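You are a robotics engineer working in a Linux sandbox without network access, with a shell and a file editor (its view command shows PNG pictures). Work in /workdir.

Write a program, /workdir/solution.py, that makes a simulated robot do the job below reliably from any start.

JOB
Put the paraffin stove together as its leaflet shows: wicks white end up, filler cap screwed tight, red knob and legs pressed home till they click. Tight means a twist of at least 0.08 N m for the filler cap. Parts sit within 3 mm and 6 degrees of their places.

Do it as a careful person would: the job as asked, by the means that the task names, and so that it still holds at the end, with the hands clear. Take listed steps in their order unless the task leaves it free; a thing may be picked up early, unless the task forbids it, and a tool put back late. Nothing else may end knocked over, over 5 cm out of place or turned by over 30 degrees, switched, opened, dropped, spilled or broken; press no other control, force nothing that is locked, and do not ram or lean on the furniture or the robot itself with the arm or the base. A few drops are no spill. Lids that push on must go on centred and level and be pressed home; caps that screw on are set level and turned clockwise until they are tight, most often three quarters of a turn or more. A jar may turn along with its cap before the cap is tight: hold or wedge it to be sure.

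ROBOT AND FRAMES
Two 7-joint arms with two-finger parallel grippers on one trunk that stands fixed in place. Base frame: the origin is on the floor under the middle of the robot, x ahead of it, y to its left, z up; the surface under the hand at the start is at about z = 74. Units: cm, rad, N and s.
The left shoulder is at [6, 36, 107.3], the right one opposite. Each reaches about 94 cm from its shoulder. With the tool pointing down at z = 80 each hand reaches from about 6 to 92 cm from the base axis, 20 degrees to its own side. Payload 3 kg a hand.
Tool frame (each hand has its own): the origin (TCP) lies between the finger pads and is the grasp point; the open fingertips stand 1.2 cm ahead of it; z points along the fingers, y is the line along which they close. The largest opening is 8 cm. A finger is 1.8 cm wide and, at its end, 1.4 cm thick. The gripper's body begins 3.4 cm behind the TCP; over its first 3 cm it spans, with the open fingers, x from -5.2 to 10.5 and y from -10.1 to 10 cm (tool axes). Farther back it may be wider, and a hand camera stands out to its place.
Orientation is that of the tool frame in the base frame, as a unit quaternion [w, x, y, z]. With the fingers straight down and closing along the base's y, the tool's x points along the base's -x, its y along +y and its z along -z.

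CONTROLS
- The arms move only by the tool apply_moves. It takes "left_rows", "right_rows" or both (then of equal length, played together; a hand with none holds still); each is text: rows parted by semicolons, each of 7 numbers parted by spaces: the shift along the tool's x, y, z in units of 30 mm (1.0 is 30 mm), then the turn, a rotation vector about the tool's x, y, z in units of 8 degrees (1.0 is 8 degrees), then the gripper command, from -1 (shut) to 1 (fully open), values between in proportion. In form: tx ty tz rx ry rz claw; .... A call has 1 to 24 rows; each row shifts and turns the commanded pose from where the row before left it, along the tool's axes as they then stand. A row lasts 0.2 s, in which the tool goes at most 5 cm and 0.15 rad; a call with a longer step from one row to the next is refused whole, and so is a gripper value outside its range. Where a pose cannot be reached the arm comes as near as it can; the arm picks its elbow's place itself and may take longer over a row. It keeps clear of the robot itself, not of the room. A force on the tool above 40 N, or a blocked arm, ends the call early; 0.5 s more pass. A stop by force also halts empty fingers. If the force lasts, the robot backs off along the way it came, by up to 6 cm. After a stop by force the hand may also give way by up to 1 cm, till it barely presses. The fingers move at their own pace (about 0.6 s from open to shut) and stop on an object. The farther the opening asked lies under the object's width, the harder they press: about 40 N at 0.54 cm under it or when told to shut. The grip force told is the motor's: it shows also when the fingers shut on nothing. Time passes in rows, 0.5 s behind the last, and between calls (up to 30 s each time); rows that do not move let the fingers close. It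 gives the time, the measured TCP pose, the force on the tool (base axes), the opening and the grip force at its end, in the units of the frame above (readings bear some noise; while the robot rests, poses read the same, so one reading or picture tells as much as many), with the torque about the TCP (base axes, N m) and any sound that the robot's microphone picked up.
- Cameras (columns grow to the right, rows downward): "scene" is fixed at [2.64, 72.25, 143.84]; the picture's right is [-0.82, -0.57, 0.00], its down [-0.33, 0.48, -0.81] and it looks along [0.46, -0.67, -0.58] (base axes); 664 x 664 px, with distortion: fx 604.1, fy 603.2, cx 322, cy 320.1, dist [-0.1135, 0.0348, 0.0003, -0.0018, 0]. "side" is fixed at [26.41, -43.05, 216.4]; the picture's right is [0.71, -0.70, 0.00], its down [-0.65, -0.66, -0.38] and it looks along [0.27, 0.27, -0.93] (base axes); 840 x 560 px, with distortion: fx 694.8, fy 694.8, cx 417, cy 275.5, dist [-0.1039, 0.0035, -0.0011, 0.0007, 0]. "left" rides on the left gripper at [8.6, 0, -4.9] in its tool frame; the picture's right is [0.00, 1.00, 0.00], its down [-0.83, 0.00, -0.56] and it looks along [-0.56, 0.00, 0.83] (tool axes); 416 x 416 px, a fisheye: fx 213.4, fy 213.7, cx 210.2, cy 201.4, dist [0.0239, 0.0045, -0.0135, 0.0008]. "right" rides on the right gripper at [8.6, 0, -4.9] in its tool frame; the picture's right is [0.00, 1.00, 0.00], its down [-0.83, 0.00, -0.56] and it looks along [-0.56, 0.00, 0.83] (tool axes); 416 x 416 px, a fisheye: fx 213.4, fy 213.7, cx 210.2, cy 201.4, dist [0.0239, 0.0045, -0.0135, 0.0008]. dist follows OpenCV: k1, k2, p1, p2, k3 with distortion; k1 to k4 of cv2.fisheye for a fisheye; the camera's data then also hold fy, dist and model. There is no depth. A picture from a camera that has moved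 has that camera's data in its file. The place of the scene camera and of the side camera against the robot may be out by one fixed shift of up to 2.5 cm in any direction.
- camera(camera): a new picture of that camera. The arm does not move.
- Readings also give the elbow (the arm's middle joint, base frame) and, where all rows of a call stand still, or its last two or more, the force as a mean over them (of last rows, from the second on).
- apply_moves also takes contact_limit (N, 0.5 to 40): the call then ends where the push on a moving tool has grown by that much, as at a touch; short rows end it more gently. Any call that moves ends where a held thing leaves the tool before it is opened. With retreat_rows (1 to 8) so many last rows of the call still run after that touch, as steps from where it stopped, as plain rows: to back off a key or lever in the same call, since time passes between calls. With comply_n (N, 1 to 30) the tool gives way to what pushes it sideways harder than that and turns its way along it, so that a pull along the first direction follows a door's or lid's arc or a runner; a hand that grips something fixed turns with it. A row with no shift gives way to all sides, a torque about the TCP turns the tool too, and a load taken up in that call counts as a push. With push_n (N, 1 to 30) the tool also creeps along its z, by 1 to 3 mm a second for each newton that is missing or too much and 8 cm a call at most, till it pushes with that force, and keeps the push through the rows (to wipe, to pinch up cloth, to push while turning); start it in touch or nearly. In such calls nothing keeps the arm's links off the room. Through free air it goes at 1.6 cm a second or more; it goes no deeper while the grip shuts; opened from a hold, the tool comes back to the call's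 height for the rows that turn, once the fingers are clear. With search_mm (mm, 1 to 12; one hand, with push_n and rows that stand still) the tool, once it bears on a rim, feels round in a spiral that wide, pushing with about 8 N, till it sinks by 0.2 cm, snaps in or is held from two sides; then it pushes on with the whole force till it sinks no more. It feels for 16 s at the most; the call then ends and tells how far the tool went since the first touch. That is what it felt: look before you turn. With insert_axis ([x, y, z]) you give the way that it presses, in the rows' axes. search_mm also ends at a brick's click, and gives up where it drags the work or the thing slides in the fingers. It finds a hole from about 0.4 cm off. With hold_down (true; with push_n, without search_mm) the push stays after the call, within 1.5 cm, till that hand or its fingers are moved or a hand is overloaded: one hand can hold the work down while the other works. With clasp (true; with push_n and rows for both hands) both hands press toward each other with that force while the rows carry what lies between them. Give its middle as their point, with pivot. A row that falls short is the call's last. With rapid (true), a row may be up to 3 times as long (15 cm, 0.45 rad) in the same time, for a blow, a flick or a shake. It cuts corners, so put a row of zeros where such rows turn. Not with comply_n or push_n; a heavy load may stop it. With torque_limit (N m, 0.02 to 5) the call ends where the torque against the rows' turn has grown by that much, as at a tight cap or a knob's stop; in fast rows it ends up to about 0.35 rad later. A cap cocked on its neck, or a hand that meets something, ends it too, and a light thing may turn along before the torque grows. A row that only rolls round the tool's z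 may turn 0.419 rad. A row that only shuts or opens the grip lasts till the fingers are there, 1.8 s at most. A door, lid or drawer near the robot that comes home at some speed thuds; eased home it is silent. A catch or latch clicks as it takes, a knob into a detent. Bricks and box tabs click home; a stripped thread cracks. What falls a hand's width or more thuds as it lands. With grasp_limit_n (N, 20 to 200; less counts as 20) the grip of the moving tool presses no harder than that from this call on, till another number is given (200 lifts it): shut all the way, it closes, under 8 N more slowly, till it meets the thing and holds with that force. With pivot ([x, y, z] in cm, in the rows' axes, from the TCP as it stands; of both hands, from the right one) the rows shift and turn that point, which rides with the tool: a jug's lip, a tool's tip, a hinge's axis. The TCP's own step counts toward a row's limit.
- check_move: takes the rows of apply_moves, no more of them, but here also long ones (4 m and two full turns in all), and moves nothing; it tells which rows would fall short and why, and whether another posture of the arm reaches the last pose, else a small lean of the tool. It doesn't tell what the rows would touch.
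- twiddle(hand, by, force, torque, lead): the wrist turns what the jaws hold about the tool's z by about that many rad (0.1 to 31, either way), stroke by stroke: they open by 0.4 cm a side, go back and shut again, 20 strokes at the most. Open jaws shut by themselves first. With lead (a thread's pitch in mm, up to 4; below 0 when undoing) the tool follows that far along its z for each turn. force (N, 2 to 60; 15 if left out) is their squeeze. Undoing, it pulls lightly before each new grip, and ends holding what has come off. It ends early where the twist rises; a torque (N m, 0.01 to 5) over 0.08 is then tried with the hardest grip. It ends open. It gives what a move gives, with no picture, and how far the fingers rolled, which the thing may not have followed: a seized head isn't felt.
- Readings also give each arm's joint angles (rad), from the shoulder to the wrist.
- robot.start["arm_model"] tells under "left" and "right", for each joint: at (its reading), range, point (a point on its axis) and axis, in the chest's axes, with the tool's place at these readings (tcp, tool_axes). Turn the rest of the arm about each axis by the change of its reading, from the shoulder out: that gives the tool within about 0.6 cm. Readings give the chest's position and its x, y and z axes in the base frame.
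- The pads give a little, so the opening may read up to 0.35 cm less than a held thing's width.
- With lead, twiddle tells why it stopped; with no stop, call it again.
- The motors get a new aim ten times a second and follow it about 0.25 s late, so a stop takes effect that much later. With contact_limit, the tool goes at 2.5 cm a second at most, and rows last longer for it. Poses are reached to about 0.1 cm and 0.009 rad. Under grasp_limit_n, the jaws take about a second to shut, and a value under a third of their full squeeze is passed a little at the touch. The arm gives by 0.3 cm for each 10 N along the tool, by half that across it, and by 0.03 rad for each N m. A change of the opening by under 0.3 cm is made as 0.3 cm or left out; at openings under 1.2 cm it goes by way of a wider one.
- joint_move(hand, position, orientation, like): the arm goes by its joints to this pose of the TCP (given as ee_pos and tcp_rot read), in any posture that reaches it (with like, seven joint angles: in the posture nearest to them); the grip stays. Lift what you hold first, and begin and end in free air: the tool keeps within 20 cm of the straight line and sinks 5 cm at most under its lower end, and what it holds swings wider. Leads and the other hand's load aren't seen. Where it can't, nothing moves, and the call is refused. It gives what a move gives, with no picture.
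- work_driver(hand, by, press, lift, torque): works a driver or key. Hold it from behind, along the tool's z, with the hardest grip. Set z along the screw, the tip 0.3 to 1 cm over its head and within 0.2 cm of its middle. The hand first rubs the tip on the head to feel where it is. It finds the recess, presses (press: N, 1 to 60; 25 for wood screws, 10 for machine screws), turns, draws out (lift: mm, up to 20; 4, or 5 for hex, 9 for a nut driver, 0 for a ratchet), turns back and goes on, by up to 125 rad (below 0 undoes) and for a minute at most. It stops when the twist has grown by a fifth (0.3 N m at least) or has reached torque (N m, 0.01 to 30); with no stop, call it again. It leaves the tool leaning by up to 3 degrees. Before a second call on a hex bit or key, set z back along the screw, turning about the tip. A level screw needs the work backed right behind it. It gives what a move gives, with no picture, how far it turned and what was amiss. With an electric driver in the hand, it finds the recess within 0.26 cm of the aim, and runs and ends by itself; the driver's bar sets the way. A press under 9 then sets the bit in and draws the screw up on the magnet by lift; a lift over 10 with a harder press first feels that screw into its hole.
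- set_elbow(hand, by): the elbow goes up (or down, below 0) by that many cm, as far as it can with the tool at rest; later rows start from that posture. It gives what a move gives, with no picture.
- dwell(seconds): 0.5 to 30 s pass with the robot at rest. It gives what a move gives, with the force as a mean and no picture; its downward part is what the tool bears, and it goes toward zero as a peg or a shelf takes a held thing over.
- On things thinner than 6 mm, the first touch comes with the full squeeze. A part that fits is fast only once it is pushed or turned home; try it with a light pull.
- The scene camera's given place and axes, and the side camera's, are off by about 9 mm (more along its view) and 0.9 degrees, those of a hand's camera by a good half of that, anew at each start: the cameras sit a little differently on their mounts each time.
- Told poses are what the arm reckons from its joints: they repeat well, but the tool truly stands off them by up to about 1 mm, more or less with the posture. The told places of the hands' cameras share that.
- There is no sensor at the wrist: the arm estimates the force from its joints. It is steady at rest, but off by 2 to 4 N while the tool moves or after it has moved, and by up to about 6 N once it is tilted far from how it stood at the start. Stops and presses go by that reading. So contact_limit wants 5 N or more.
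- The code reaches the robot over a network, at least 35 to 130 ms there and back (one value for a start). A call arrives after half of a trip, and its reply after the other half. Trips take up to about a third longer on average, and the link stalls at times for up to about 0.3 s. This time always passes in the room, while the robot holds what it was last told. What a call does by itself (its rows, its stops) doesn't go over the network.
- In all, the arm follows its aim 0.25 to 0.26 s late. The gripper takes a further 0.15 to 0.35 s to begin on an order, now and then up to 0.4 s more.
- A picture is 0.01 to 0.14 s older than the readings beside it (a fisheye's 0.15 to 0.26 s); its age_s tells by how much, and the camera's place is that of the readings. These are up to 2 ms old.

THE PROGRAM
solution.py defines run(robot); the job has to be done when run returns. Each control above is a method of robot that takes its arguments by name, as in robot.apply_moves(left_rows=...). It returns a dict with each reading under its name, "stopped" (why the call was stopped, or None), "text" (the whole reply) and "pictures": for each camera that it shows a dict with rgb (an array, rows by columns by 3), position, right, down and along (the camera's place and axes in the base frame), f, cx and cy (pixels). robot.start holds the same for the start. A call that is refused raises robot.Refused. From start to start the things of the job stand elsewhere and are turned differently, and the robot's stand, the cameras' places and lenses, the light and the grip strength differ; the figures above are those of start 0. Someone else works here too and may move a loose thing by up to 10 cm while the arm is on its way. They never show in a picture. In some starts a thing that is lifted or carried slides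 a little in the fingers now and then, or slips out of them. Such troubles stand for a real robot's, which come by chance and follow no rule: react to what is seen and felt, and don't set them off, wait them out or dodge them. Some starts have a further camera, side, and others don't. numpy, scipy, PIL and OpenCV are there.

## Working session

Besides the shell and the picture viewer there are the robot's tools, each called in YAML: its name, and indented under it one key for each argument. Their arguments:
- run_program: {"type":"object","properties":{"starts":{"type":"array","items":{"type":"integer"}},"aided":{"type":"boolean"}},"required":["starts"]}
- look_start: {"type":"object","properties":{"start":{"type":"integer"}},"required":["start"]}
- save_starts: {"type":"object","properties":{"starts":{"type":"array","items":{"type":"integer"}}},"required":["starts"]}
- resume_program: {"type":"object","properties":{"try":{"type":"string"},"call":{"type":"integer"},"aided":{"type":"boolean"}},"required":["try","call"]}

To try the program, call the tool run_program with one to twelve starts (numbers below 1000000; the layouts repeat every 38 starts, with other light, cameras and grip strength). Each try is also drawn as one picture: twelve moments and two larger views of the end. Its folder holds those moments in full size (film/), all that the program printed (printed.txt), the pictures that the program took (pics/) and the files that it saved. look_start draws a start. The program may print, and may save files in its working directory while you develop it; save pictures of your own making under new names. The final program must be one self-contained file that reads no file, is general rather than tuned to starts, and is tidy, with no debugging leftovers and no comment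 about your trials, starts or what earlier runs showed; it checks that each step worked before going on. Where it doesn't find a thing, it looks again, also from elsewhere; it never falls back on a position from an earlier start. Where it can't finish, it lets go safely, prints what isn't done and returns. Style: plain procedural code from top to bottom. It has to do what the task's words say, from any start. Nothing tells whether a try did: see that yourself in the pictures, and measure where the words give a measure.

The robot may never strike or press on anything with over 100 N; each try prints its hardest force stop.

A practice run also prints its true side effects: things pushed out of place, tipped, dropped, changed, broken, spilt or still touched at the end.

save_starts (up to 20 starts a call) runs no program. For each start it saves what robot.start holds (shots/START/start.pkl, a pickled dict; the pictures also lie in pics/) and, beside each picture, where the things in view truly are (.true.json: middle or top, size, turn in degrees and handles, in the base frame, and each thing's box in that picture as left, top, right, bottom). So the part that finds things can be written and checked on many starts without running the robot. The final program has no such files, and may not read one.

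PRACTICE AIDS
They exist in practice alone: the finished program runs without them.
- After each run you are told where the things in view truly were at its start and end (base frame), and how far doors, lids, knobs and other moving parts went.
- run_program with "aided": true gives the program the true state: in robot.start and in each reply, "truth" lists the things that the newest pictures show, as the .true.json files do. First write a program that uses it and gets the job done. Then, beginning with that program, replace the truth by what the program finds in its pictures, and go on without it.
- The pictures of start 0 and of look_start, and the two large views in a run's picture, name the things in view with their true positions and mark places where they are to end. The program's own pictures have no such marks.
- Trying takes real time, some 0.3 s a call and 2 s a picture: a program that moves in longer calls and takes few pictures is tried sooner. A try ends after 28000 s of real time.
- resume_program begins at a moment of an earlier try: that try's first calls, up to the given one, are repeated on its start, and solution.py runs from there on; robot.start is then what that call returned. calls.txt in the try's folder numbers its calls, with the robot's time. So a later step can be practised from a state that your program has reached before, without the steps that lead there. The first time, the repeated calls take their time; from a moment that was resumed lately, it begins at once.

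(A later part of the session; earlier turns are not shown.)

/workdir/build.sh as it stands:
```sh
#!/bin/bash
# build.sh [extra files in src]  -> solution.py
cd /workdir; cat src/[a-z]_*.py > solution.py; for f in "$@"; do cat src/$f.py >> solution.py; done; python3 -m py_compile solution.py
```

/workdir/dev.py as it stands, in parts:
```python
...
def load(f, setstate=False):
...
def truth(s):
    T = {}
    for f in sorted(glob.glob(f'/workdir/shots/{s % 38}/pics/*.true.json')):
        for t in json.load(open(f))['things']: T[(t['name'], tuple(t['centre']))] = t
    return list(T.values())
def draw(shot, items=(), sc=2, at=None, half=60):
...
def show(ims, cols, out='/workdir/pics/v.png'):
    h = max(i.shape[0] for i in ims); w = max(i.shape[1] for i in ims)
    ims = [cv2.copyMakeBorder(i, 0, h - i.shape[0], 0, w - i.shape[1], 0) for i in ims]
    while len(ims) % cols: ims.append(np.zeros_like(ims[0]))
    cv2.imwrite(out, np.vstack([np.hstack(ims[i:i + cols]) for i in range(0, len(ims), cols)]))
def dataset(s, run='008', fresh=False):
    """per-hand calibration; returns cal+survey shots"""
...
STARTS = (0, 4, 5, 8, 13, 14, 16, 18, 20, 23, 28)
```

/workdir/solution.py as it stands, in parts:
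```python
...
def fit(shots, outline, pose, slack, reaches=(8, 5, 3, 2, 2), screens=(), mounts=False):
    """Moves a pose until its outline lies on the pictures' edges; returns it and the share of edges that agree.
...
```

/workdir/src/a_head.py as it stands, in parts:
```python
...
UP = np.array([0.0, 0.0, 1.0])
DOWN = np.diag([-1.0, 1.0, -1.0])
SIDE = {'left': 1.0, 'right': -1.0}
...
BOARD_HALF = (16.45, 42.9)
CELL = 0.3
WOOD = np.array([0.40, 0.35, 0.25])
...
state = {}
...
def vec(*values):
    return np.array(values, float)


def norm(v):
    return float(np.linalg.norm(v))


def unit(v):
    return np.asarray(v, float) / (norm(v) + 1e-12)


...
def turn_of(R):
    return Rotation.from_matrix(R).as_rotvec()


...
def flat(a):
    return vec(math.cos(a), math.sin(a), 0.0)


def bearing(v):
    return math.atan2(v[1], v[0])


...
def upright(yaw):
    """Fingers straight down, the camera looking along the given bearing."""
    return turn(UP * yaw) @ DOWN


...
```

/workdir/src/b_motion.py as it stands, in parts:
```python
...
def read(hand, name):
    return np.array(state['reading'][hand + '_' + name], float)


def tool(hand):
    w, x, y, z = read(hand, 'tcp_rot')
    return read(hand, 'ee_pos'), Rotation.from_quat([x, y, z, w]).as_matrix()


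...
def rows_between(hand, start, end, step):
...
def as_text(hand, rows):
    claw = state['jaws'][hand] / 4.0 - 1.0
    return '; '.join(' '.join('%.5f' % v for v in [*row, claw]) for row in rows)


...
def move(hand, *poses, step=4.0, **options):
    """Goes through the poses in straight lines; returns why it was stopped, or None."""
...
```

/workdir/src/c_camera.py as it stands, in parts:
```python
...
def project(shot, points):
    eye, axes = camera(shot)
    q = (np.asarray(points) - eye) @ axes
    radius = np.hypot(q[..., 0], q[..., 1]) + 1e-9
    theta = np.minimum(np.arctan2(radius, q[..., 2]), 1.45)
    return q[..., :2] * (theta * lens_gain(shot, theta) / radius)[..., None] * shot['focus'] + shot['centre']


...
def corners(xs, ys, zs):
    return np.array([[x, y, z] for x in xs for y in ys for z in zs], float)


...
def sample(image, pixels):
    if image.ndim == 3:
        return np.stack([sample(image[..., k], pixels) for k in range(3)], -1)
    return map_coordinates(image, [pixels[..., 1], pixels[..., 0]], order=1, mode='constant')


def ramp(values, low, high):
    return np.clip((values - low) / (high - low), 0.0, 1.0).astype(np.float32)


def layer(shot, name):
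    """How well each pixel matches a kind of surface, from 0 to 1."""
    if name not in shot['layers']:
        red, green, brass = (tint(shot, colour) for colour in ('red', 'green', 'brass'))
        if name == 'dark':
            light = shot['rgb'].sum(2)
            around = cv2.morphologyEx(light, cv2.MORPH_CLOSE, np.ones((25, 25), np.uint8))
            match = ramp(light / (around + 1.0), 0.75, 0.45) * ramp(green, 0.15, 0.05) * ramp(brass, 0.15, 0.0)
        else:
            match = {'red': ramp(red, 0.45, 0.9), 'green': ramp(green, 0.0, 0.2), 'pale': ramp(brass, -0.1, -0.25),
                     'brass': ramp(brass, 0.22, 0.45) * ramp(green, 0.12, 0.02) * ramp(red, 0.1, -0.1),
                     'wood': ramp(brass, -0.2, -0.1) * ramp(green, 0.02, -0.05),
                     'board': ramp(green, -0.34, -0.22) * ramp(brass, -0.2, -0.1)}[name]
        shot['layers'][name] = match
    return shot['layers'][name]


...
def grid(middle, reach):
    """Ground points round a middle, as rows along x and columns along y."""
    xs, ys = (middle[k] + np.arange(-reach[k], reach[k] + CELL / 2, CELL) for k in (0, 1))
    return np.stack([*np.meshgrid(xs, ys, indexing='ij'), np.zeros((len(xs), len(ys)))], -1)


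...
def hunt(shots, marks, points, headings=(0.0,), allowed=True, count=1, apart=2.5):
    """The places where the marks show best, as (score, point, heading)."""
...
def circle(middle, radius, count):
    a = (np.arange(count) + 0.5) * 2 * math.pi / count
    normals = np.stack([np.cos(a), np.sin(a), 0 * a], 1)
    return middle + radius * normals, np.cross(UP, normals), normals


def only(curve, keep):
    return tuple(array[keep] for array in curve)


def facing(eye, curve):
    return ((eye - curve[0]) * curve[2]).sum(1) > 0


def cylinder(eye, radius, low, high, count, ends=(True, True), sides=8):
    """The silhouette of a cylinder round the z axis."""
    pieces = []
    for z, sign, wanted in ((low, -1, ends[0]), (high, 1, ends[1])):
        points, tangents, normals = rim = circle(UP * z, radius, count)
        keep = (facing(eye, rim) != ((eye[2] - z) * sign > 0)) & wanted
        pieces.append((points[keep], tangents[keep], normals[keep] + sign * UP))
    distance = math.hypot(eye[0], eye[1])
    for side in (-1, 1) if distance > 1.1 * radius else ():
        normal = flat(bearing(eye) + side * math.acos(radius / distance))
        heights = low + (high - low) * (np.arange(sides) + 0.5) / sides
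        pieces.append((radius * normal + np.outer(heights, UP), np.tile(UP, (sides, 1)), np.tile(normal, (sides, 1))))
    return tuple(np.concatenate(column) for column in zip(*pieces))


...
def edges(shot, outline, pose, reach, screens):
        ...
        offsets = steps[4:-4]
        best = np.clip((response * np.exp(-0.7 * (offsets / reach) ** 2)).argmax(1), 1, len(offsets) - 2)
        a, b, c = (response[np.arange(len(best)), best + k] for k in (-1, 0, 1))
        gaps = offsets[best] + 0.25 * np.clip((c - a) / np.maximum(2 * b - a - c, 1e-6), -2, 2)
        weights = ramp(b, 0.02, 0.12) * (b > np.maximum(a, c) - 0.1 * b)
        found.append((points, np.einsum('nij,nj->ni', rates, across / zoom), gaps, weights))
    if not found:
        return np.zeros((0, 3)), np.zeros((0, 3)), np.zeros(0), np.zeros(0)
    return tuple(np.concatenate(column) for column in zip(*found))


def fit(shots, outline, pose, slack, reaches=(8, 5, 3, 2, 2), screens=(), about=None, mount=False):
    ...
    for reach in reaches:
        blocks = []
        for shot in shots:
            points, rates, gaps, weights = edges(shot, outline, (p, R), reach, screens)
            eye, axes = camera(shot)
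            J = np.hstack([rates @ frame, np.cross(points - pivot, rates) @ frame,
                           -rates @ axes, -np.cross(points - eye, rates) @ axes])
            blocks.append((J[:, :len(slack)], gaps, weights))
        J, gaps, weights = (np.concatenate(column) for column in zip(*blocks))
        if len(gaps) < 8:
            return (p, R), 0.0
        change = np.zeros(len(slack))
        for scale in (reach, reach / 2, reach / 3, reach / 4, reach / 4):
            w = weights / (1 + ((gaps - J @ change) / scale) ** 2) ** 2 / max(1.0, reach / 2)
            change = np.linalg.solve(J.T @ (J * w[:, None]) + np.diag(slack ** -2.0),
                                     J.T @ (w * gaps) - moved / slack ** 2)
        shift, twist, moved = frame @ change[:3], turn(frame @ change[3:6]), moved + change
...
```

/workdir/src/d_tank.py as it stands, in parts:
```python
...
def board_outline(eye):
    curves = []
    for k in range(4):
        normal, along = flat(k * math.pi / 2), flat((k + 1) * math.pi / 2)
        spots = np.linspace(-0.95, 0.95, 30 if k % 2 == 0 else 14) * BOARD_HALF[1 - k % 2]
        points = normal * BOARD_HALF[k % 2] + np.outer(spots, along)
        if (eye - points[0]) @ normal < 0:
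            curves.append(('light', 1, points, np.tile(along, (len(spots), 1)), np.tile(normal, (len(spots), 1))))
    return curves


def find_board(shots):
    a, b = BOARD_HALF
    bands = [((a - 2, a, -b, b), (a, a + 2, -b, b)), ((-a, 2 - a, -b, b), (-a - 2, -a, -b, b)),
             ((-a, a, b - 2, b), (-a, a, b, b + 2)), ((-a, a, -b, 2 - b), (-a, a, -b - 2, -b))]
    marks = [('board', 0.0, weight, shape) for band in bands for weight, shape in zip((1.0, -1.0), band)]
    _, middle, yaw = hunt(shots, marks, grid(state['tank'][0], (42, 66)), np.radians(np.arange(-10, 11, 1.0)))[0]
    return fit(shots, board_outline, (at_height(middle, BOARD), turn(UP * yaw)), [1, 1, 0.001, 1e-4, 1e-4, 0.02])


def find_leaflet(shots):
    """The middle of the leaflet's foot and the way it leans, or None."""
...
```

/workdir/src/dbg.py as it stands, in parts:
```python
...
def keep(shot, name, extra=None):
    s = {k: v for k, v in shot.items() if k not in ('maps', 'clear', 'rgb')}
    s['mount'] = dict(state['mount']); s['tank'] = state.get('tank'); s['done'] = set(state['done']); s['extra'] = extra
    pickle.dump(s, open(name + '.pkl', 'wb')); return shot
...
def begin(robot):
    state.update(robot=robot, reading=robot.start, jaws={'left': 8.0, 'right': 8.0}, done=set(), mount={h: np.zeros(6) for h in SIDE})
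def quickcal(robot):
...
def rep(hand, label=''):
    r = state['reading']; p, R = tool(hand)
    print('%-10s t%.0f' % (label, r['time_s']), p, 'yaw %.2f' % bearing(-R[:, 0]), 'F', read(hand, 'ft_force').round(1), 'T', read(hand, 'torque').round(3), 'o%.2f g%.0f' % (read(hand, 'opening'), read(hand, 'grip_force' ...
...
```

View /workdir/pics/v.png

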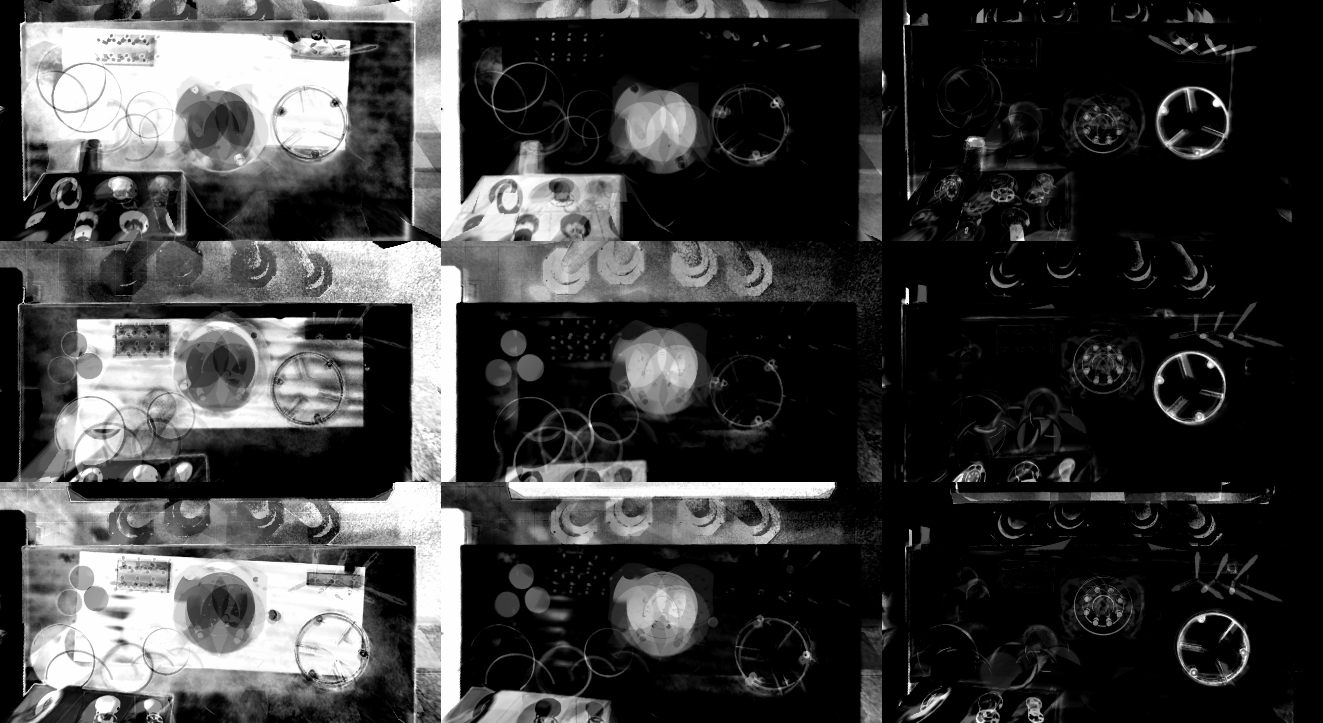

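```bash
cd /workdir && python3 - <<'EOF'
p='/workdir/src/c_camera.py'; s=open(p).read()
s=s.replace("""'board': ramp(green, -0.34, -0.22) * ramp(brass, -0.2, -0.1)}[name]""","""'light': ramp(np.log(shot['rgb'].sum(2) + 1.0), 5.0, 6.7)}[name]""")
open(p,'w').write(s)
p='/workdir/src/d_tank.py'; s=open(p).read()
s=s.replace("[('board', 0.0, weight","[('light', 0.0, weight")
s=s.replace("""    _, middle, yaw = hunt(shots, marks, grid(state['tank'][0], (42, 66)), np.radians(np.arange(-10, 11, 1.0)))[0]
""","""    points = grid(state['tank'][0], (32, 66))
    under_tank = (np.abs(points - state['tank'][0])[..., :2] < [10, 18]).all(-1)
    _, middle, yaw = hunt(shots, marks, points, np.radians(np.arange(-10, 11, 1.0)), under_tank)[0]
""")
open(p,'w').write(s)
EOF
cat > /tmp/t.py <<'EOF'
exec(open('/workdir/dev.py').read())
for s in STARTS:
    shots=dataset(s)
    state['board'],q=find_board(shots)
    print(s,state['board'][0][:2].round(1),(state['board'][0]-state['tank'][0])[:2].round(1),round(math.degrees(bearing(state['board'][1][:,0])),1),round(q,2))
    if s in (0,14,16):
        P=state['board'][0]+corners(np.linspace(-3,3,5),np.linspace(16,20,5),[0])
        for x in shots:
            u=project(x,P); m=sample(x['clear'],u)>.99
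            if m.sum()>10: c=np.median(sample(x['rgb'],u)[m],0); print('    ',x['name'],(c/c.sum()).round(3),round(c.sum()))
EOF
python3 /tmp/t.py
```

```text
0 [59.3  2.6] [-9.6 -4.7] -2.8 0.35
     cal_left0 [0.411 0.348 0.241] 529
     cal_right0 [0.414 0.349 0.237] 474
     sv_left0 [0.398 0.349 0.253] 539
     sv_left1 [0.392 0.349 0.259] 588
     sv_left2 [0.398 0.346 0.256] 530
     sv_right0 [0.419 0.351 0.23 ] 429
4 [62.6 -3.9] [ 3.5 -0.1] -0.8 0.68
5 [60.7 -0.8] [-8.6 -0.2] -5.1 0.65
8 [58.  -2.1] [ 3.4 -0.1] -1.3 0.64
13 [48.4 10.3] [ 3.5 -0. ] -0.3 0.7
14 [64.4  3.1] [3.5 0. ] 0.4 0.7
     cal_left0 [0.448 0.326 0.226] 278
     cal_right0 [0.433 0.337 0.229] 310
     sv_left0 [0.413 0.33  0.257] 525
     sv_left1 [0.42  0.331 0.249] 489
     sv_left2 [0.432 0.332 0.236] 446
     sv_right0 [0.27  0.436 0.295] 304
16 [54.  -3.4] [ 3.4 -0.2] -3.1 0.68
     cal_left0 [0.425 0.347 0.228] 477
     cal_right0 [0.434 0.349 0.217] 519
     sv_left0 [0.389 0.347 0.264] 601
     sv_left1 [0.406 0.347 0.248] 547
     sv_left2 [0.411 0.346 0.243] 508
     sv_right0 [0.399 0.365 0.236] 456
18 [62. -2.] [ 3.5 -0.2] -3.0 0.66
20 [ 68.9 -10.8] [ 3.4 -0.2] -3.2 0.65
23 [67.1 -4.1] [-0.6 -2.3] 3.2 0.81
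28 [63.7  1.7] [ 3.4 -0.1] -0.5 0.58
```

```bash
cd /workdir && cat > src/e_parts.py <<'EOF'
# ---------------------------------------------------------------- the parts
# A part's own frame has its origin in the middle of its lower end and z along its axis.

def pan_outline(eye):
    curves = [cylinder(eye, 10.64, 0.0, 1.7, 90)]
    for z in (0.0, 1.7):
        points, tangents, normals = rim = circle(UP * z, 10.22, 90)
        curves.append(only((points, tangents, -normals), facing(eye, rim) == (z > 0)))
    for k in range(3):
        boss = 9.2 * flat(k * THIRD)
        points, tangents, normals = cylinder(eye - boss, 1.1, 0.0, 1.17, 20, sides=2)
        curves.append(only((points + boss, tangents, normals), np.linalg.norm((points + boss)[:, :2], axis=1) < 9.3))
        curves.append(circle(boss + UP * 1.17, 0.42, 8))
        along = flat((k + 0.5) * THIRD)
        for normal in (np.cross(UP, along), np.cross(along, UP)):
            z = 0.86 if eye @ normal > 0.19 else 2.7
            curves.append(stroke(3.8 * along + 0.19 * normal + UP * z, 8.5 * along + 0.19 * normal + UP * z, normal, 10))
    return [('light', -1, *joined(curves))]


def outline_of(name):
    def outline(eye):
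        if name == 'filler cap':
            shape = cylinder(eye, 1.44, 0.08, 1.72, 36, sides=3)
            return [('brass', 1, *shape), ('any', 1, *shape)]
        if name == 'red knob':
            return [('red', 1, *cylinder(eye, 1.3, 0.0, 1.85, 36, sides=3))]
        if name == 'wick':
            return [('brass', 1, *cylinder(eye, 0.49, 1.6, 3.5, 12, (False, False), 6)),
                    ('brass', -1, *cylinder(eye, 0.38, 3.9, 4.7, 16, (False, True), 2))]
        if name == 'leg':
            return [('light', -1, *joined([cylinder(eye, 0.58, 2.5, 11.2, 16, (False, False), 16),
                                           cylinder(eye, 0.35, 11.9, 12.35, 12, (False, True), 2)]))]
        if name == 'inner sleeve':
            shape = cylinder(eye, 2.8, 0.0, 8.14, 40, (True, False), 12)
            lid = circle(UP * 8.14, 2.8, 40)
            return [('any', 1, *shape), ('brass', -1, *only(lid, (eye[2] > 10.0) | facing(eye, lid)))]
        if name == 'outer sleeve':
            return [('blue', 'line', *circle(UP * 8.19, 5.145, 70)), ('any', 1, *cylinder(eye, 5.22, 0.0, 8.0, 50, (True, False)))]
        if name == 'heat shield':
            return [('blue', 'line', *circle(UP * 9.5, 7.32, 80)), ('green', 1, *cylinder(eye, 7.35, 0.0, 9.0, 60, (True, False)))]
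        return pan_outline(eye)
    return outline


def spot(name, z, inner, around):
    return [(name, z, 1.0, (0.0, inner)), (name, z, -1.0, (around, around + 0.7))]


def hoop(name, z, radius, width):
    return [(name, z, 1.0, (radius - width, radius + width)), (name, z, -0.5, (radius + 1.2, radius + 2.0)),
            (name, z, -0.5, (radius - 2.0, radius - 1.2))]


MARKS = {
    'filler cap': spot('brass', 0.5, 1.0, 2.4),
    'red knob': spot('red', 0.5, 1.0, 2.4),
    'wick': spot('pale', 4.4, 0.31, 0.9) + spot('brass', 2.5, 0.31, 1.5),
    'leg': [mark for z in (3.5, 7.0, 10.5) for mark in spot('dark', z, 0.31, 1.5)],
    'inner sleeve': spot('pale', 8.2, 2.4, 3.6),
    'outer sleeve': hoop('pale', 7.9, 5.15, 0.3),
    'heat shield': hoop('pale', 9.2, 7.3, 0.3) + [('green', 4.5, 0.5, (7.0, 7.6))],
    'pan support': hoop('dark', 0.8, 10.45, 0.3),
}
EOF
python3 - <<'EOF'
p='/workdir/src/c_camera.py'; s=open(p).read()
s=s.replace('''def only(curve, keep):''','''def stroke(start, end, normal, count):
    return np.linspace(start, end, count), np.tile(unit(end - start), (count, 1)), np.tile(normal, (count, 1))


def joined(curves):
    return tuple(np.concatenate(column) for column in zip(*curves))


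def only(curve, keep):''')
s=s.replace('''        heights = low + (high - low) * (np.arange(sides) + 0.5) / sides
        pieces.append((radius * normal + np.outer(heights, UP), np.tile(UP, (sides, 1)), np.tile(normal, (sides, 1))))
    return tuple(np.concatenate(column) for column in zip(*pieces))''','''        inset = (high - low) / sides / 2
        pieces.append(stroke(radius * normal + UP * (low + inset), radius * normal + UP * (high - inset), normal, sides))
    return joined(pieces)''')
s=s.replace("    return tuple(np.concatenate(column) for column in zip(*found))","    return joined(found)").replace("(np.concatenate(column) for column in zip(*blocks))","joined(blocks)")
open(p,'w').write(s)
p='/workdir/src/d_tank.py'; s=open(p).read()
a=s.index("        spots = np.linspace(-0.95"); b=s.index("def find_board")
s=s[:a]+'''        middle, half = normal * BOARD_HALF[k % 2], 0.95 * along * BOARD_HALF[1 - k % 2]
        curves.append(stroke(middle - half, middle + half, normal, int(norm(half))))
    edge = joined(curves)
    return [('light', 1, *only(edge, ~facing(eye, edge)))]


'''+s[b:]
open(p,'w').write(s)
EOF
sed -i 's/^CELL = 0.3/CELL = 0.3\nTHIRD = 2 * math.pi \/ 3/' src/a_head.py
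cat >> dev.py <<'EOF'
TN = {'filler cap': 'filler cap', 'wick': 'wick', 'leg': 'stove leg', 'inner sleeve': 'inner flame sleeve', 'outer sleeve': 'outer flame sleeve', 'heat shield': 'heat shield', 'pan support': 'pan support', 'red knob': 'xx'}
FN = {'filler cap': 'cap', 'wick': 'wicks', 'leg': 'legs', 'inner sleeve': 'inner', 'outer sleeve': 'outer', 'heat shield': 'shield', 'pan support': 'pan', 'red knob': 'knob'}
def trues(s, name): return [t for t in truth(s) if t['name'] == TN[name]]
def scene(s):
    import os
    shots = dataset(s); c = f'/tmp/board_{s}.pkl'
    if not os.path.exists(c):
        state['board'], q = find_board(shots); pickle.dump((state['board'], find_leaflet(shots)[1:]), open(c, 'wb'))
    state['board'], state['leaflet'] = pickle.load(open(c, 'rb'))
    return shots
EOF
cat > /tmp/t.py <<'EOF'
exec(open('/workdir/dev.py').read())
RAD={'filler cap':1.5,'red knob':1.3,'wick':.5,'leg':.6,'inner sleeve':2.8,'outer sleeve':5.2,'heat shield':7.4,'pan support':10.6}
for s in STARTS:
    shots=scene(s); c=state['tank'][0]; bp,bR=state['board']
    pts=grid(bp,(34,62)); loc=np.abs((pts-bp)@bR)
    lf=(pts-state['leaflet'][0])@state['leaflet'][1]
    out=[]
    for name,marks in MARKS.items():
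        ok=(loc[...,0]<16.5+13)&(loc[...,1]<43+13)&(np.linalg.norm((pts-c)[...,:2],axis=-1)>11.3+RAD[name])&~((lf[...,0]>-RAD[name]+.7)&(abs(lf[...,1])<22))
        n={'wick':8,'leg':3}.get(name,1)
        f=hunt(shots,marks,pts,allowed=ok,count=n+1,apart=max(2.5,RAD[name]*.6))
        T=[np.array(t['centre'][:2]) for t in trues(s,name)]
        err=max([min(norm(t-x[1][:2]) for x in f[:n]) for t in T],default=0)
        out.append('%s %.2f/%.2f e%.1f'%(FN[name][:4],f[n-1][0],f[n][0],err))
    print(s,' | '.join(out))
EOF
time python3 /tmp/t.py
```

```text
0 cap 0.98/0.22 e0.3 | knob 0.77/0.00 e0.0 | wick 0.76/0.74 e4.4 | legs 1.89/1.25 e0.3 | inne 0.59/0.51 e45.1 | oute 0.26/0.25 e0.4 | shie 0.53/0.40 e0.3 | pan 0.54/0.13 e0.2
4 cap 0.78/0.24 e0.6 | knob 0.79/0.00 e0.0 | wick 1.04/0.55 e0.2 | legs 1.63/1.06 e0.3 | inne 0.89/0.49 e0.4 | oute 0.52/0.15 e0.4 | shie 0.54/0.36 e1.2 | pan 0.53/0.09 e0.1
5 cap 0.61/0.35 e0.6 | knob 0.98/0.00 e0.0 | wick 0.95/0.54 e0.3 | legs 2.09/1.15 e0.6 | inne 0.94/0.61 e0.5 | oute 0.37/0.24 e0.1 | shie 0.68/0.37 e0.3 | pan 0.61/0.10 e0.2
8 cap 0.76/0.27 e0.3 | knob 1.00/0.00 e0.0 | wick 0.56/0.48 e0.3 | legs 2.06/1.98 e0.1 | inne 0.84/0.46 e0.4 | oute 0.18/0.15 e41.8 | shie 0.44/0.37 e0.1 | pan 0.72/0.16 e0.1
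13 cap 0.80/0.19 e0.6 | knob 0.94/0.00 e0.0 | wick 0.91/0.61 e0.2 | legs 1.82/1.27 e0.2 | inne 1.00/0.59 e0.2 | oute 0.46/0.19 e0.1 | shie 0.61/0.46 e1.0 | pan 0.28/0.15 e0.2
14 cap 0.82/0.28 e0.3 | knob 0.99/0.00 e0.0 | wick 0.98/0.57 e0.2 | legs 1.62/1.11 e0.1 | inne 0.97/0.57 e0.1 | oute 0.67/0.18 e0.2 | shie 0.66/0.35 e0.1 | pan 0.55/0.08 e0.1
16 cap 0.64/0.25 e0.5 | knob 0.99/0.00 e0.0 | wick 1.11/0.62 e0.2 | legs 1.79/1.78 e5.3 | inne 0.96/0.45 e0.1 | oute 0.46/0.18 e0.2 | shie 0.52/0.35 e1.1 | pan 0.52/0.08 e0.1
18 cap 0.91/0.25 e0.5 | knob 0.87/0.00 e0.0 | wick 0.80/0.76 e3.9 | legs 2.01/1.89 e5.3 | inne 0.95/0.57 e0.5 | oute 0.52/0.18 e0.3 | shie 0.70/0.36 e0.2 | pan 0.63/0.11 e0.1
20 cap 0.93/0.33 e0.5 | knob 1.00/0.00 e0.0 | wick 1.08/0.60 e0.2 | legs 1.34/1.30 e5.5 | inne 0.79/0.48 e0.5 | oute 0.38/0.18 e1.3 | shie 0.70/0.49 e0.2 | pan 0.43/0.08 e0.2
23 cap 0.82/0.15 e0.4 | knob 0.97/0.00 e0.0 | wick 1.06/0.63 e0.2 | legs 1.62/1.35 e0.3 | inne 0.41/0.39 e67.7 | oute 0.50/0.17 e0.0 | shie 0.67/0.38 e0.1 | pan 0.61/0.11 e0.2
28 cap 0.77/0.27 e0.3 | knob 0.94/0.07 e0.0 | wick 0.75/0.59 e0.3 | legs 2.18/1.41 e0.3 | inne 0.98/0.48 e0.4 | oute 0.17/0.17 e59.0 | shie 0.61/0.32 e1.4 | pan 0.69/0.10 e0.2
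real	1m4.321s
user	1m2.772s
sys	0m0.239s
```

```bash
cd /workdir && cat > /tmp/t.py <<'EOF'
exec(open('/workdir/dev.py').read())
ims=[]
for s,ks in ((8,(5,7)),(28,(1,7)),(0,(6,7)),(23,(6,7))):
    shots=scene(s)
    for k in ks[1:]:
        x=shots[k]; L=np.log(x['rgb'].sum(2)+20)
        holes=cv2.morphologyEx(L,cv2.MORPH_BLACKHAT,np.ones((5,5),np.uint8))
        dots=np.min([cv2.morphologyEx(L,cv2.MORPH_BLACKHAT,k_) for k_ in (np.ones((1,5),np.uint8),np.ones((5,1),np.uint8),np.eye(5,dtype=np.uint8),np.eye(5,dtype=np.uint8)[::-1].copy())],0)
        B=np.log(x['rgb'][...,2]+15); top=cv2.morphologyEx(B,cv2.MORPH_TOPHAT,np.ones((7,7),np.uint8))
        g=lambda m: cv2.cvtColor((m*255).astype(np.uint8),cv2.COLOR_GRAY2BGR)
        ims+=[x['raw'][...,::-1],g(ramp(cv2.GaussianBlur(np.minimum(dots,.15),(0,0),3),.004,.02)),g(ramp(top,.08,.3)),g(layer(x,'pale'))]
show([cv2.resize(i,None,fx=.8,fy=.8,interpolation=cv2.INTER_AREA) for i in ims],4)
EOF
python3 /tmp/t.py
```

```text
(no output)
```

View /workdir/pics/v.png

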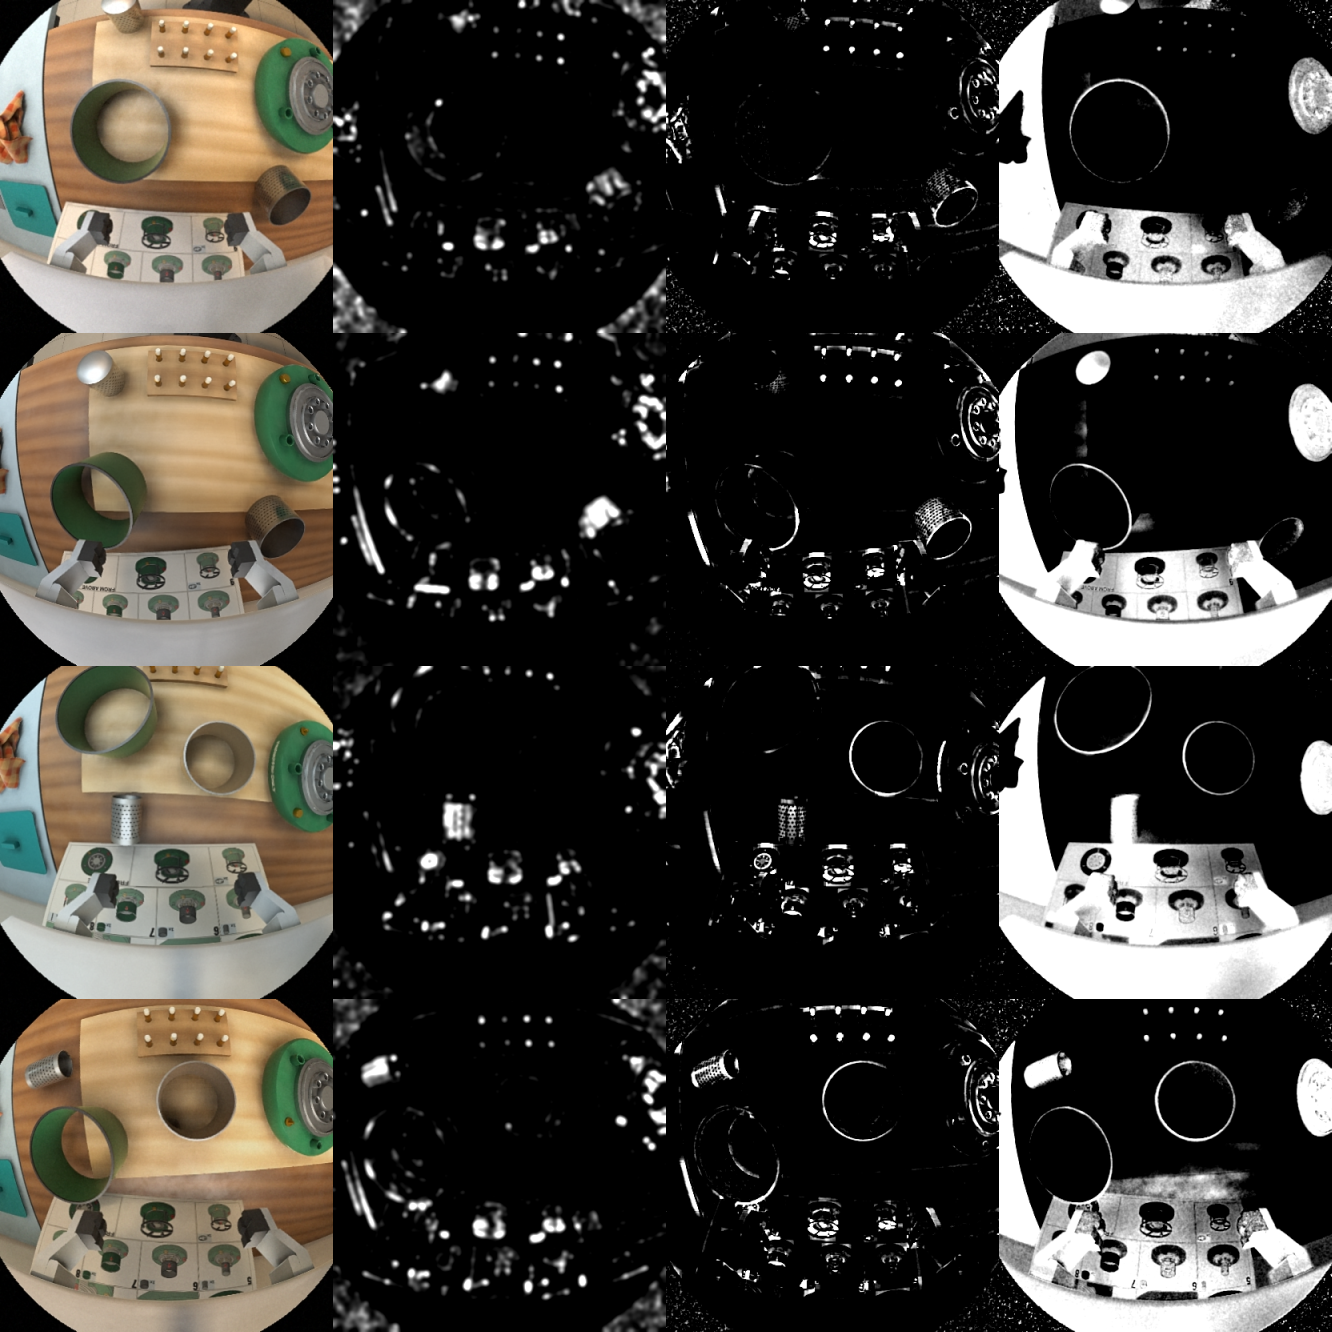

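```bash
cd /workdir && cat > /tmp/t.py <<'EOF'
exec(open('/workdir/dev.py').read())
ims=[]
for s,n,half in ((4,'knob',28),(5,'knob',28),(18,'knob',28),(14,'cap',28),(0,'cap',28),(8,'knob',28),(0,'inner',70),(23,'inner',70)):
    scene(s)
    for k in range(3):
        x=load(f'runs/008_start{s}/{n}{k}.pkl'); ims.append(draw(x,[],110/half,x['extra'],half))
show(ims,6)
EOF
python3 /tmp/t.py
```

```text
(no output)
```

View /workdir/pics/v.png

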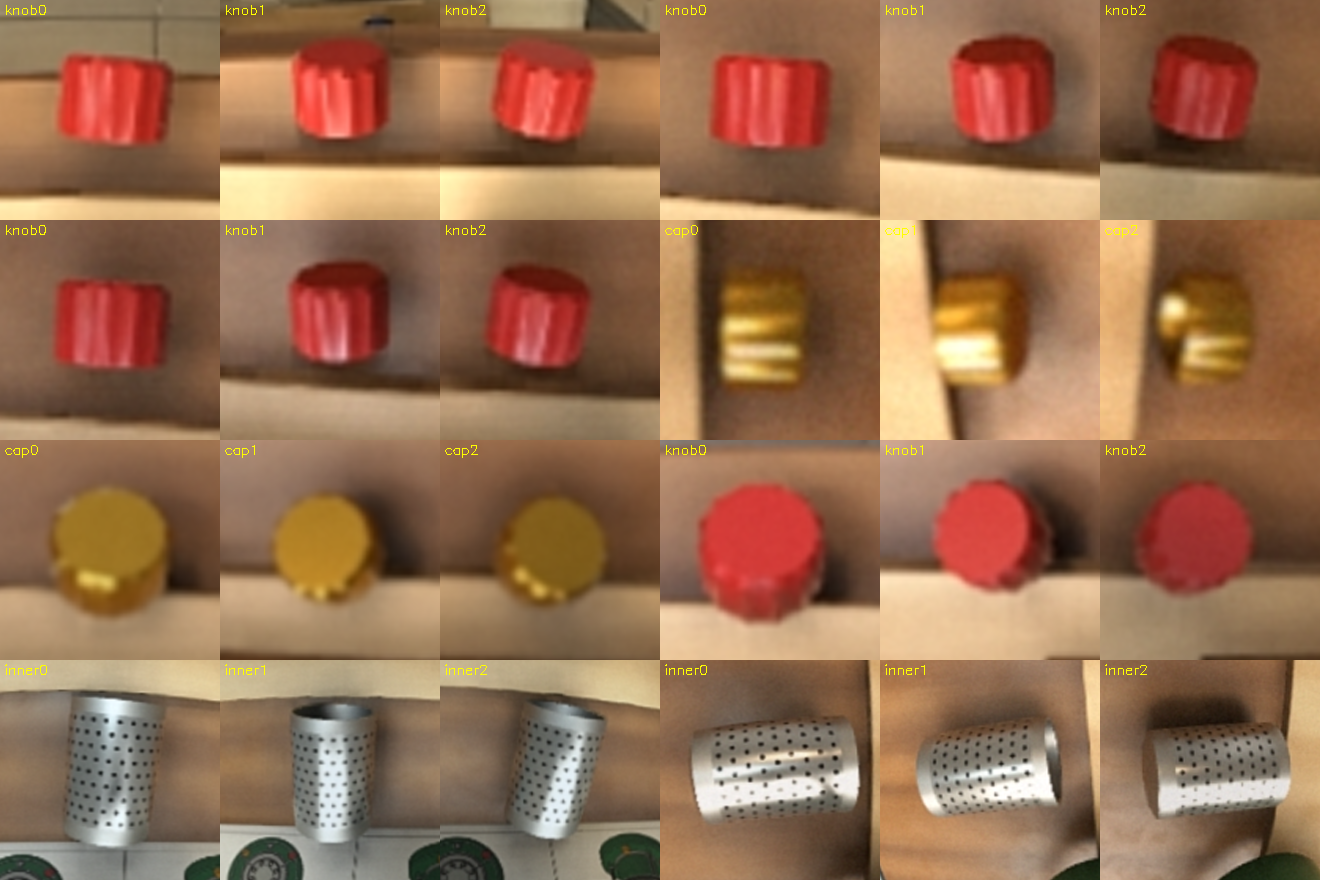

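```bash
cd /workdir
sed -i "s/done=set(), mount={h: np.zeros(6) for h in SIDE})/done=set(), mount={h: np.zeros(6) for h in SIDE}, balance={h: np.ones(3, np.float32) for h in SIDE})/; s/('maps', 'clear', 'rgb')/('layers', 'clear', 'rgb')/" src/dbg.py
cat > src/e9.py <<'EOF'
def run(robot):
    begin(robot)
    for h in SIDE: print([j['range'] for j in robot.start['arm_model'][h]['joints']] if 'joints' in robot.start['arm_model'][h] else str(robot.start['arm_model'][h])[:200])
    def chk(h, *poses):
        rows, last = [], tool(h)
        for p in poses:
            rr = rows_between(h, last, p, 100); n = max(1, math.ceil(len(rr) / 5)); 
            rows += rr[:0]
            (p0, R0), (p1, R1) = last, p
            rows.append(np.r_[R0.T @ (p1 - p0) / 3, turn_of(R0.T @ R1) / math.radians(8)]); last = p
        r = robot.check_move(**{h + '_rows': as_text(h, rows)}); print({k: v for k, v in r.items() if k != 'text'}, r['text'][:500])
    chk('left', (vec(60, 10, 90), upright(1)), (vec(60, 10, 80), upright(1)))
    chk('left', (vec(60, 10, 90), upright(1)), (vec(95, 10, 80), upright(1)), (vec(60, 10, 90), upright(1)))
    chk('left', (vec(60, 10, 90), upright(1.5)), (vec(60, 10, 90), upright(3)))
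    for h in SIDE:
        s = SIDE[h]
        move(h, (vec(32, 52 * s, 108), DOWN)); rep(h, 'park'); print(read(h, 'elbow'))
    h = 'left'
    for p in (vec(45, 30, 100), vec(70, 0, 100), vec(50, -20, 100), vec(75, 45, 100)):
        move(h, (p, DOWN)); print(p, read(h, 'joint angles'), state['reading'][h + " joints allow a turn about the tool's z of"], round(bearing(p - vec(6, 36, 0)), 2))
    move(h, (vec(95, 45, 100), DOWN)); rep(h, 'far'); print(state['reading']['stopped'])
    move(h, (vec(32, 52, 108), DOWN)); h = 'right'
    for p in (vec(45, -30, 100), vec(70, 0, 100), vec(50, 20, 100)):
        move(h, (p, DOWN)); print(p, read(h, 'joint angles'), state['reading'][h + " joints allow a turn about the tool's z of"], round(bearing(p - vec(6, -36, 0)), 2))
EOF
./build.sh dbg e9
```

```text
(no output)
```

run_program:
  starts: [28]
  aided: true

```text
start 28: the program ran to its end; ended at 31 s after 14 calls; force stops 0; side effects: none; picture: runs/016_start28/film.png
truly, at the start (base frame, cm): stove tank middle [60.2, 1.9, 79.1], turned -91.0 degrees; wick middle [51.0, -15.5, 77.5], turned -91.0 degrees; wick middle [51.0, -19.5, 77.5], turned -91.0 degrees; wick middle [50.9, -23.5, 77.5], turned -91.0 degrees; wick middle [50.9, -27.5, 77.5], turned -91.0 degrees; wick middle [56.0, -15.5, 77.5], turned -91.0 degrees; wick middle [56.0, -19.5, 77.5], turned -91.0 degrees; wick middle [55.9, -23.5, 77.5], turned -91.0 degrees; heat shield middle [75.5, -37.6, 79.8], turned 165.0 degrees; wick middle [55.9, -27.5, 77.5], turned -91.0 degrees; inner flame sleeve middle [54.5, -36.5, 79.5], turned -128.0 degrees; outer flame sleeve middle [82.0, -4.0, 79.0], turned 80.0 degrees; pan support middle [72.4, 39.2, 76.6], turned -122.0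 degrees; stove leg middle [52.1, 35.5, 81.5], turned -91.0 degrees; stove leg middle [52.0, 30.0, 81.5], turned -91.0 degrees; filler cap middle [54.7, 20.2, 76.1], turned 115.0 degrees
truly, at the end (base frame, cm): stove tank middle [60.2, 1.9, 79.1], turned -91.0 degrees; wick middle [51.0, -15.5, 77.5], turned -91.0 degrees; wick middle [51.0, -19.5, 77.5], turned -91.0 degrees; wick middle [50.9, -23.5, 77.5], turned -91.0 degrees; wick middle [50.9, -27.5, 77.5], turned -91.0 degrees; wick middle [56.0, -15.5, 77.5], turned -91.0 degrees; wick middle [56.0, -19.5, 77.5], turned -91.0 degrees; wick middle [55.9, -23.5, 77.5], turned -91.0 degrees; heat shield middle [75.5, -37.6, 79.8], turned 165.0 degrees; wick middle [55.9, -27.5, 77.5], turned -91.0 degrees; inner flame sleeve middle [54.5, -36.5, 79.5], turned -128.0 degrees; outer flame sleeve middle [82.0, -4.0, 79.0], turned 80.0 degrees; pan support middle [72.4, 39.2, 76.6], turned -122.0 degrees; stove leg middle [52.1, 35.5, 81.5], turned -91.0 degrees; stove leg middle [52.0, 30.0, 81.5], turned -91.0 degrees; filler cap middle [54.7, 20.2, 76.1], turned 115.0 degrees
[1.0, 1.0, 4.7], 'yaw': -91.0, 'tilt': 0, 'foot_top_z': [75.2, 79.9]}, {'name': 'wick', 'centre': [55.9, -23.5, 77.5], 'size': [1.0, 1.0, 4.7], 'yaw': -91.0, 'tilt': 0, 'foot_top_z': [75.2, 79.9]}, {'name': 'heat shield', 'centre': [75.5, -37.6, 79.8], 'size': [14.8, 14.8, 9.5], 'yaw': 165.0, 'tilt': 9, 'foot_top_z': [73.6, 86.0]}, {'name': 'wick', 'centre': [55.9, -27.5, 77.5], 'size': [1.0, 1.0, 4.7], 'yaw': -91.0, 'tilt': 0, 'foot_top_z': [75.2, 79.9]}, {'name': 'inner flame sleeve', 'centre': [54.5, -36.5, 79.5], 'size': [5.7, 5.6, 8.6], 'yaw': -128.0, 'tilt': 0, 'foot_top_z': [75.2, 83.8]}, {'name': 'outer flame sleeve', 'centre':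 [82.0, -4.0, 79.0], 'size': [10.6, 10.5, 8.2], 'yaw': 80.0, 'tilt': 11, 'foot_top_z': [73.9, 84.2]}, {'name': 'pan support', 'centre': [72.4, 39.2, 76.6], 'size': [21.3, 21.3, 2.8], 'yaw': -122.0, 'tilt': 0, 'foot_top_z': [75.2, 78.0]}, {'name': 'stove leg', 'centre': [52.1, 35.5, 81.5], 'size': [1.2, 1.2, 12.6], 'yaw': -91.0, 'tilt': 0, 'foot_top_z': [75.2, 87.8]}, {'name': 'stove leg', 'centre': [52.0, 30.0, 81.5], 'size': [1.2, 1.2, 12.6], 'yaw': -91.0, 'tilt': 0, 'foot_top_z': [75.2, 87.8]}, {'name': 'filler cap', 'centre': [54.7, 20.2, 76.1], 'size': [3.0, 2.9, 1.8], 'yaw': 115.0, 'tilt': 0, 'foot_top_z': [75.2, 77.0]}], 'pictures': {}} left hand would fall short: row 2 (row 2: joint 7 at its end (1 is at the shoulder); short by 0.0 cm and 0.628 rad; another posture of the arm reaches the last pose)
park       t3 [ 32.01  51.94 108.01] yaw 0.00 F [ 2.   1.8 -0.9] T [ 0.01  0.1  -0.01] o8.00 g0   
[-12.4   34.58 134.29]
park       t5 [ 31.95 -51.95 108.03] yaw -0.00 F [0.9 0.  0.1] T [ 0.16  0.15 -0.02] o8.00 g0   
[-12.59 -34.91 134.09]
[ 45.  30. 100.] [ 0.09 -0.37  0.06  2.66  0.03  0.86  0.13] [4.538, -2.618] -0.15
[ 70.   0. 100.] [ 0.36  0.66  0.21  1.29 -0.14  1.2   0.58] [4.538, -1.571] -0.51
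[ 50. -20. 100.] [ 0.68  0.59  0.29  1.44 -0.18  1.14  1.  ] [4.887, -1.222] -0.9
[ 75.  45. 100.] [-0.12  0.51 -0.02  1.53  0.01  1.1  -0.13] [3.84, -2.443] 0.13
far        t19 [ 84.84  45.03 100.03] yaw 0.00 F [ 2.5 -1.1 -1.4] T [0.11 0.33 0.12] o8.00 g0   left hand out of reach, approached as far as the arm can: row 4 (row 4: the arm is stretched; short by 3.4 cm and 0.0 rad)
None
[ 45. -30. 100.] [ 0.11 -0.37  0.04  2.66  0.02  0.85  0.14] [2.618, -4.538] 0.15
[ 70.   0. 100.] [ 0.37  0.67  0.2   1.29 -0.13  1.2   0.58] [1.571, -4.538] 0.51
[ 50.  20. 100.] [ 0.69  0.59  0.28  1.43 -0.17  1.15  0.99] [1.222, -4.887] 0.9
```

```bash
cd /workdir && python3 - <<'EOF'
import re
t=open('runs/016_start28/printed.txt').read()
t=re.sub(r"'truth': \[.*?\], 'pictures'","'pictures'",t)
print('\n'.join(l[:420] for l in t.split('\n')[:5]))
import pickle
m=pickle.load(open('shots/28/start.pkl','rb'))['arm_model']['left']
print(type(m), [ (j['range'],j['at']) for j in (m['joints'] if isinstance(m,dict) and 'joints' in m else [])])
EOF
```

```text
{'at': [0.10926, -0.25988, 0.10105, 2.39913, 0.03107, 1.00322, 0.19164], 'range': [[-2.86234, 2.86234], [-1.72788, 1.72788], [-2.86234, 2.86234], [0.10472, 3.03687], [-2.86234, 2.86234], [-0.57596, 3.
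{'at': [0.16825, -0.03805, 0.07994, 2.27242, 0.00384, 0.90705, 0.24679], 'range': [[-2.86234, 2.86234], [-1.72788, 1.72788], [-2.86234, 2.86234], [0.10472, 3.03687], [-2.86234, 2.86234], [-0.57596, 3.
{'stopped': None, 'every row is in reach': '', 'pictures': {}} every row is in reach
{'stopped': None, 'left hand would fall short': 'row 2, 3 (row 2: the arm is stretched; short by 13.1 cm and 0.0 rad; another posture of the arm reaches the last pose)', 'pictures': {}} left hand would fall short: row 2, 3 (row 2: the arm is stretched; short by 13.1 cm and 0.0 rad; another posture of the arm reaches the last pose)
{'stopped': None, 'left hand would fall short': 'row 2 (row 2: joint 7 at its end (1 is at the shoulder); short by 0.0 cm and 0.628 rad; another posture of the arm reaches the last pose)', 'pictures': {}} left hand would fall short: row 2 (row 2: joint 7 at its end (1 is at the shoulder); short by 0.0 cm and 0.628 rad; another posture of the arm reaches the last pose)
<class 'dict'> []
```

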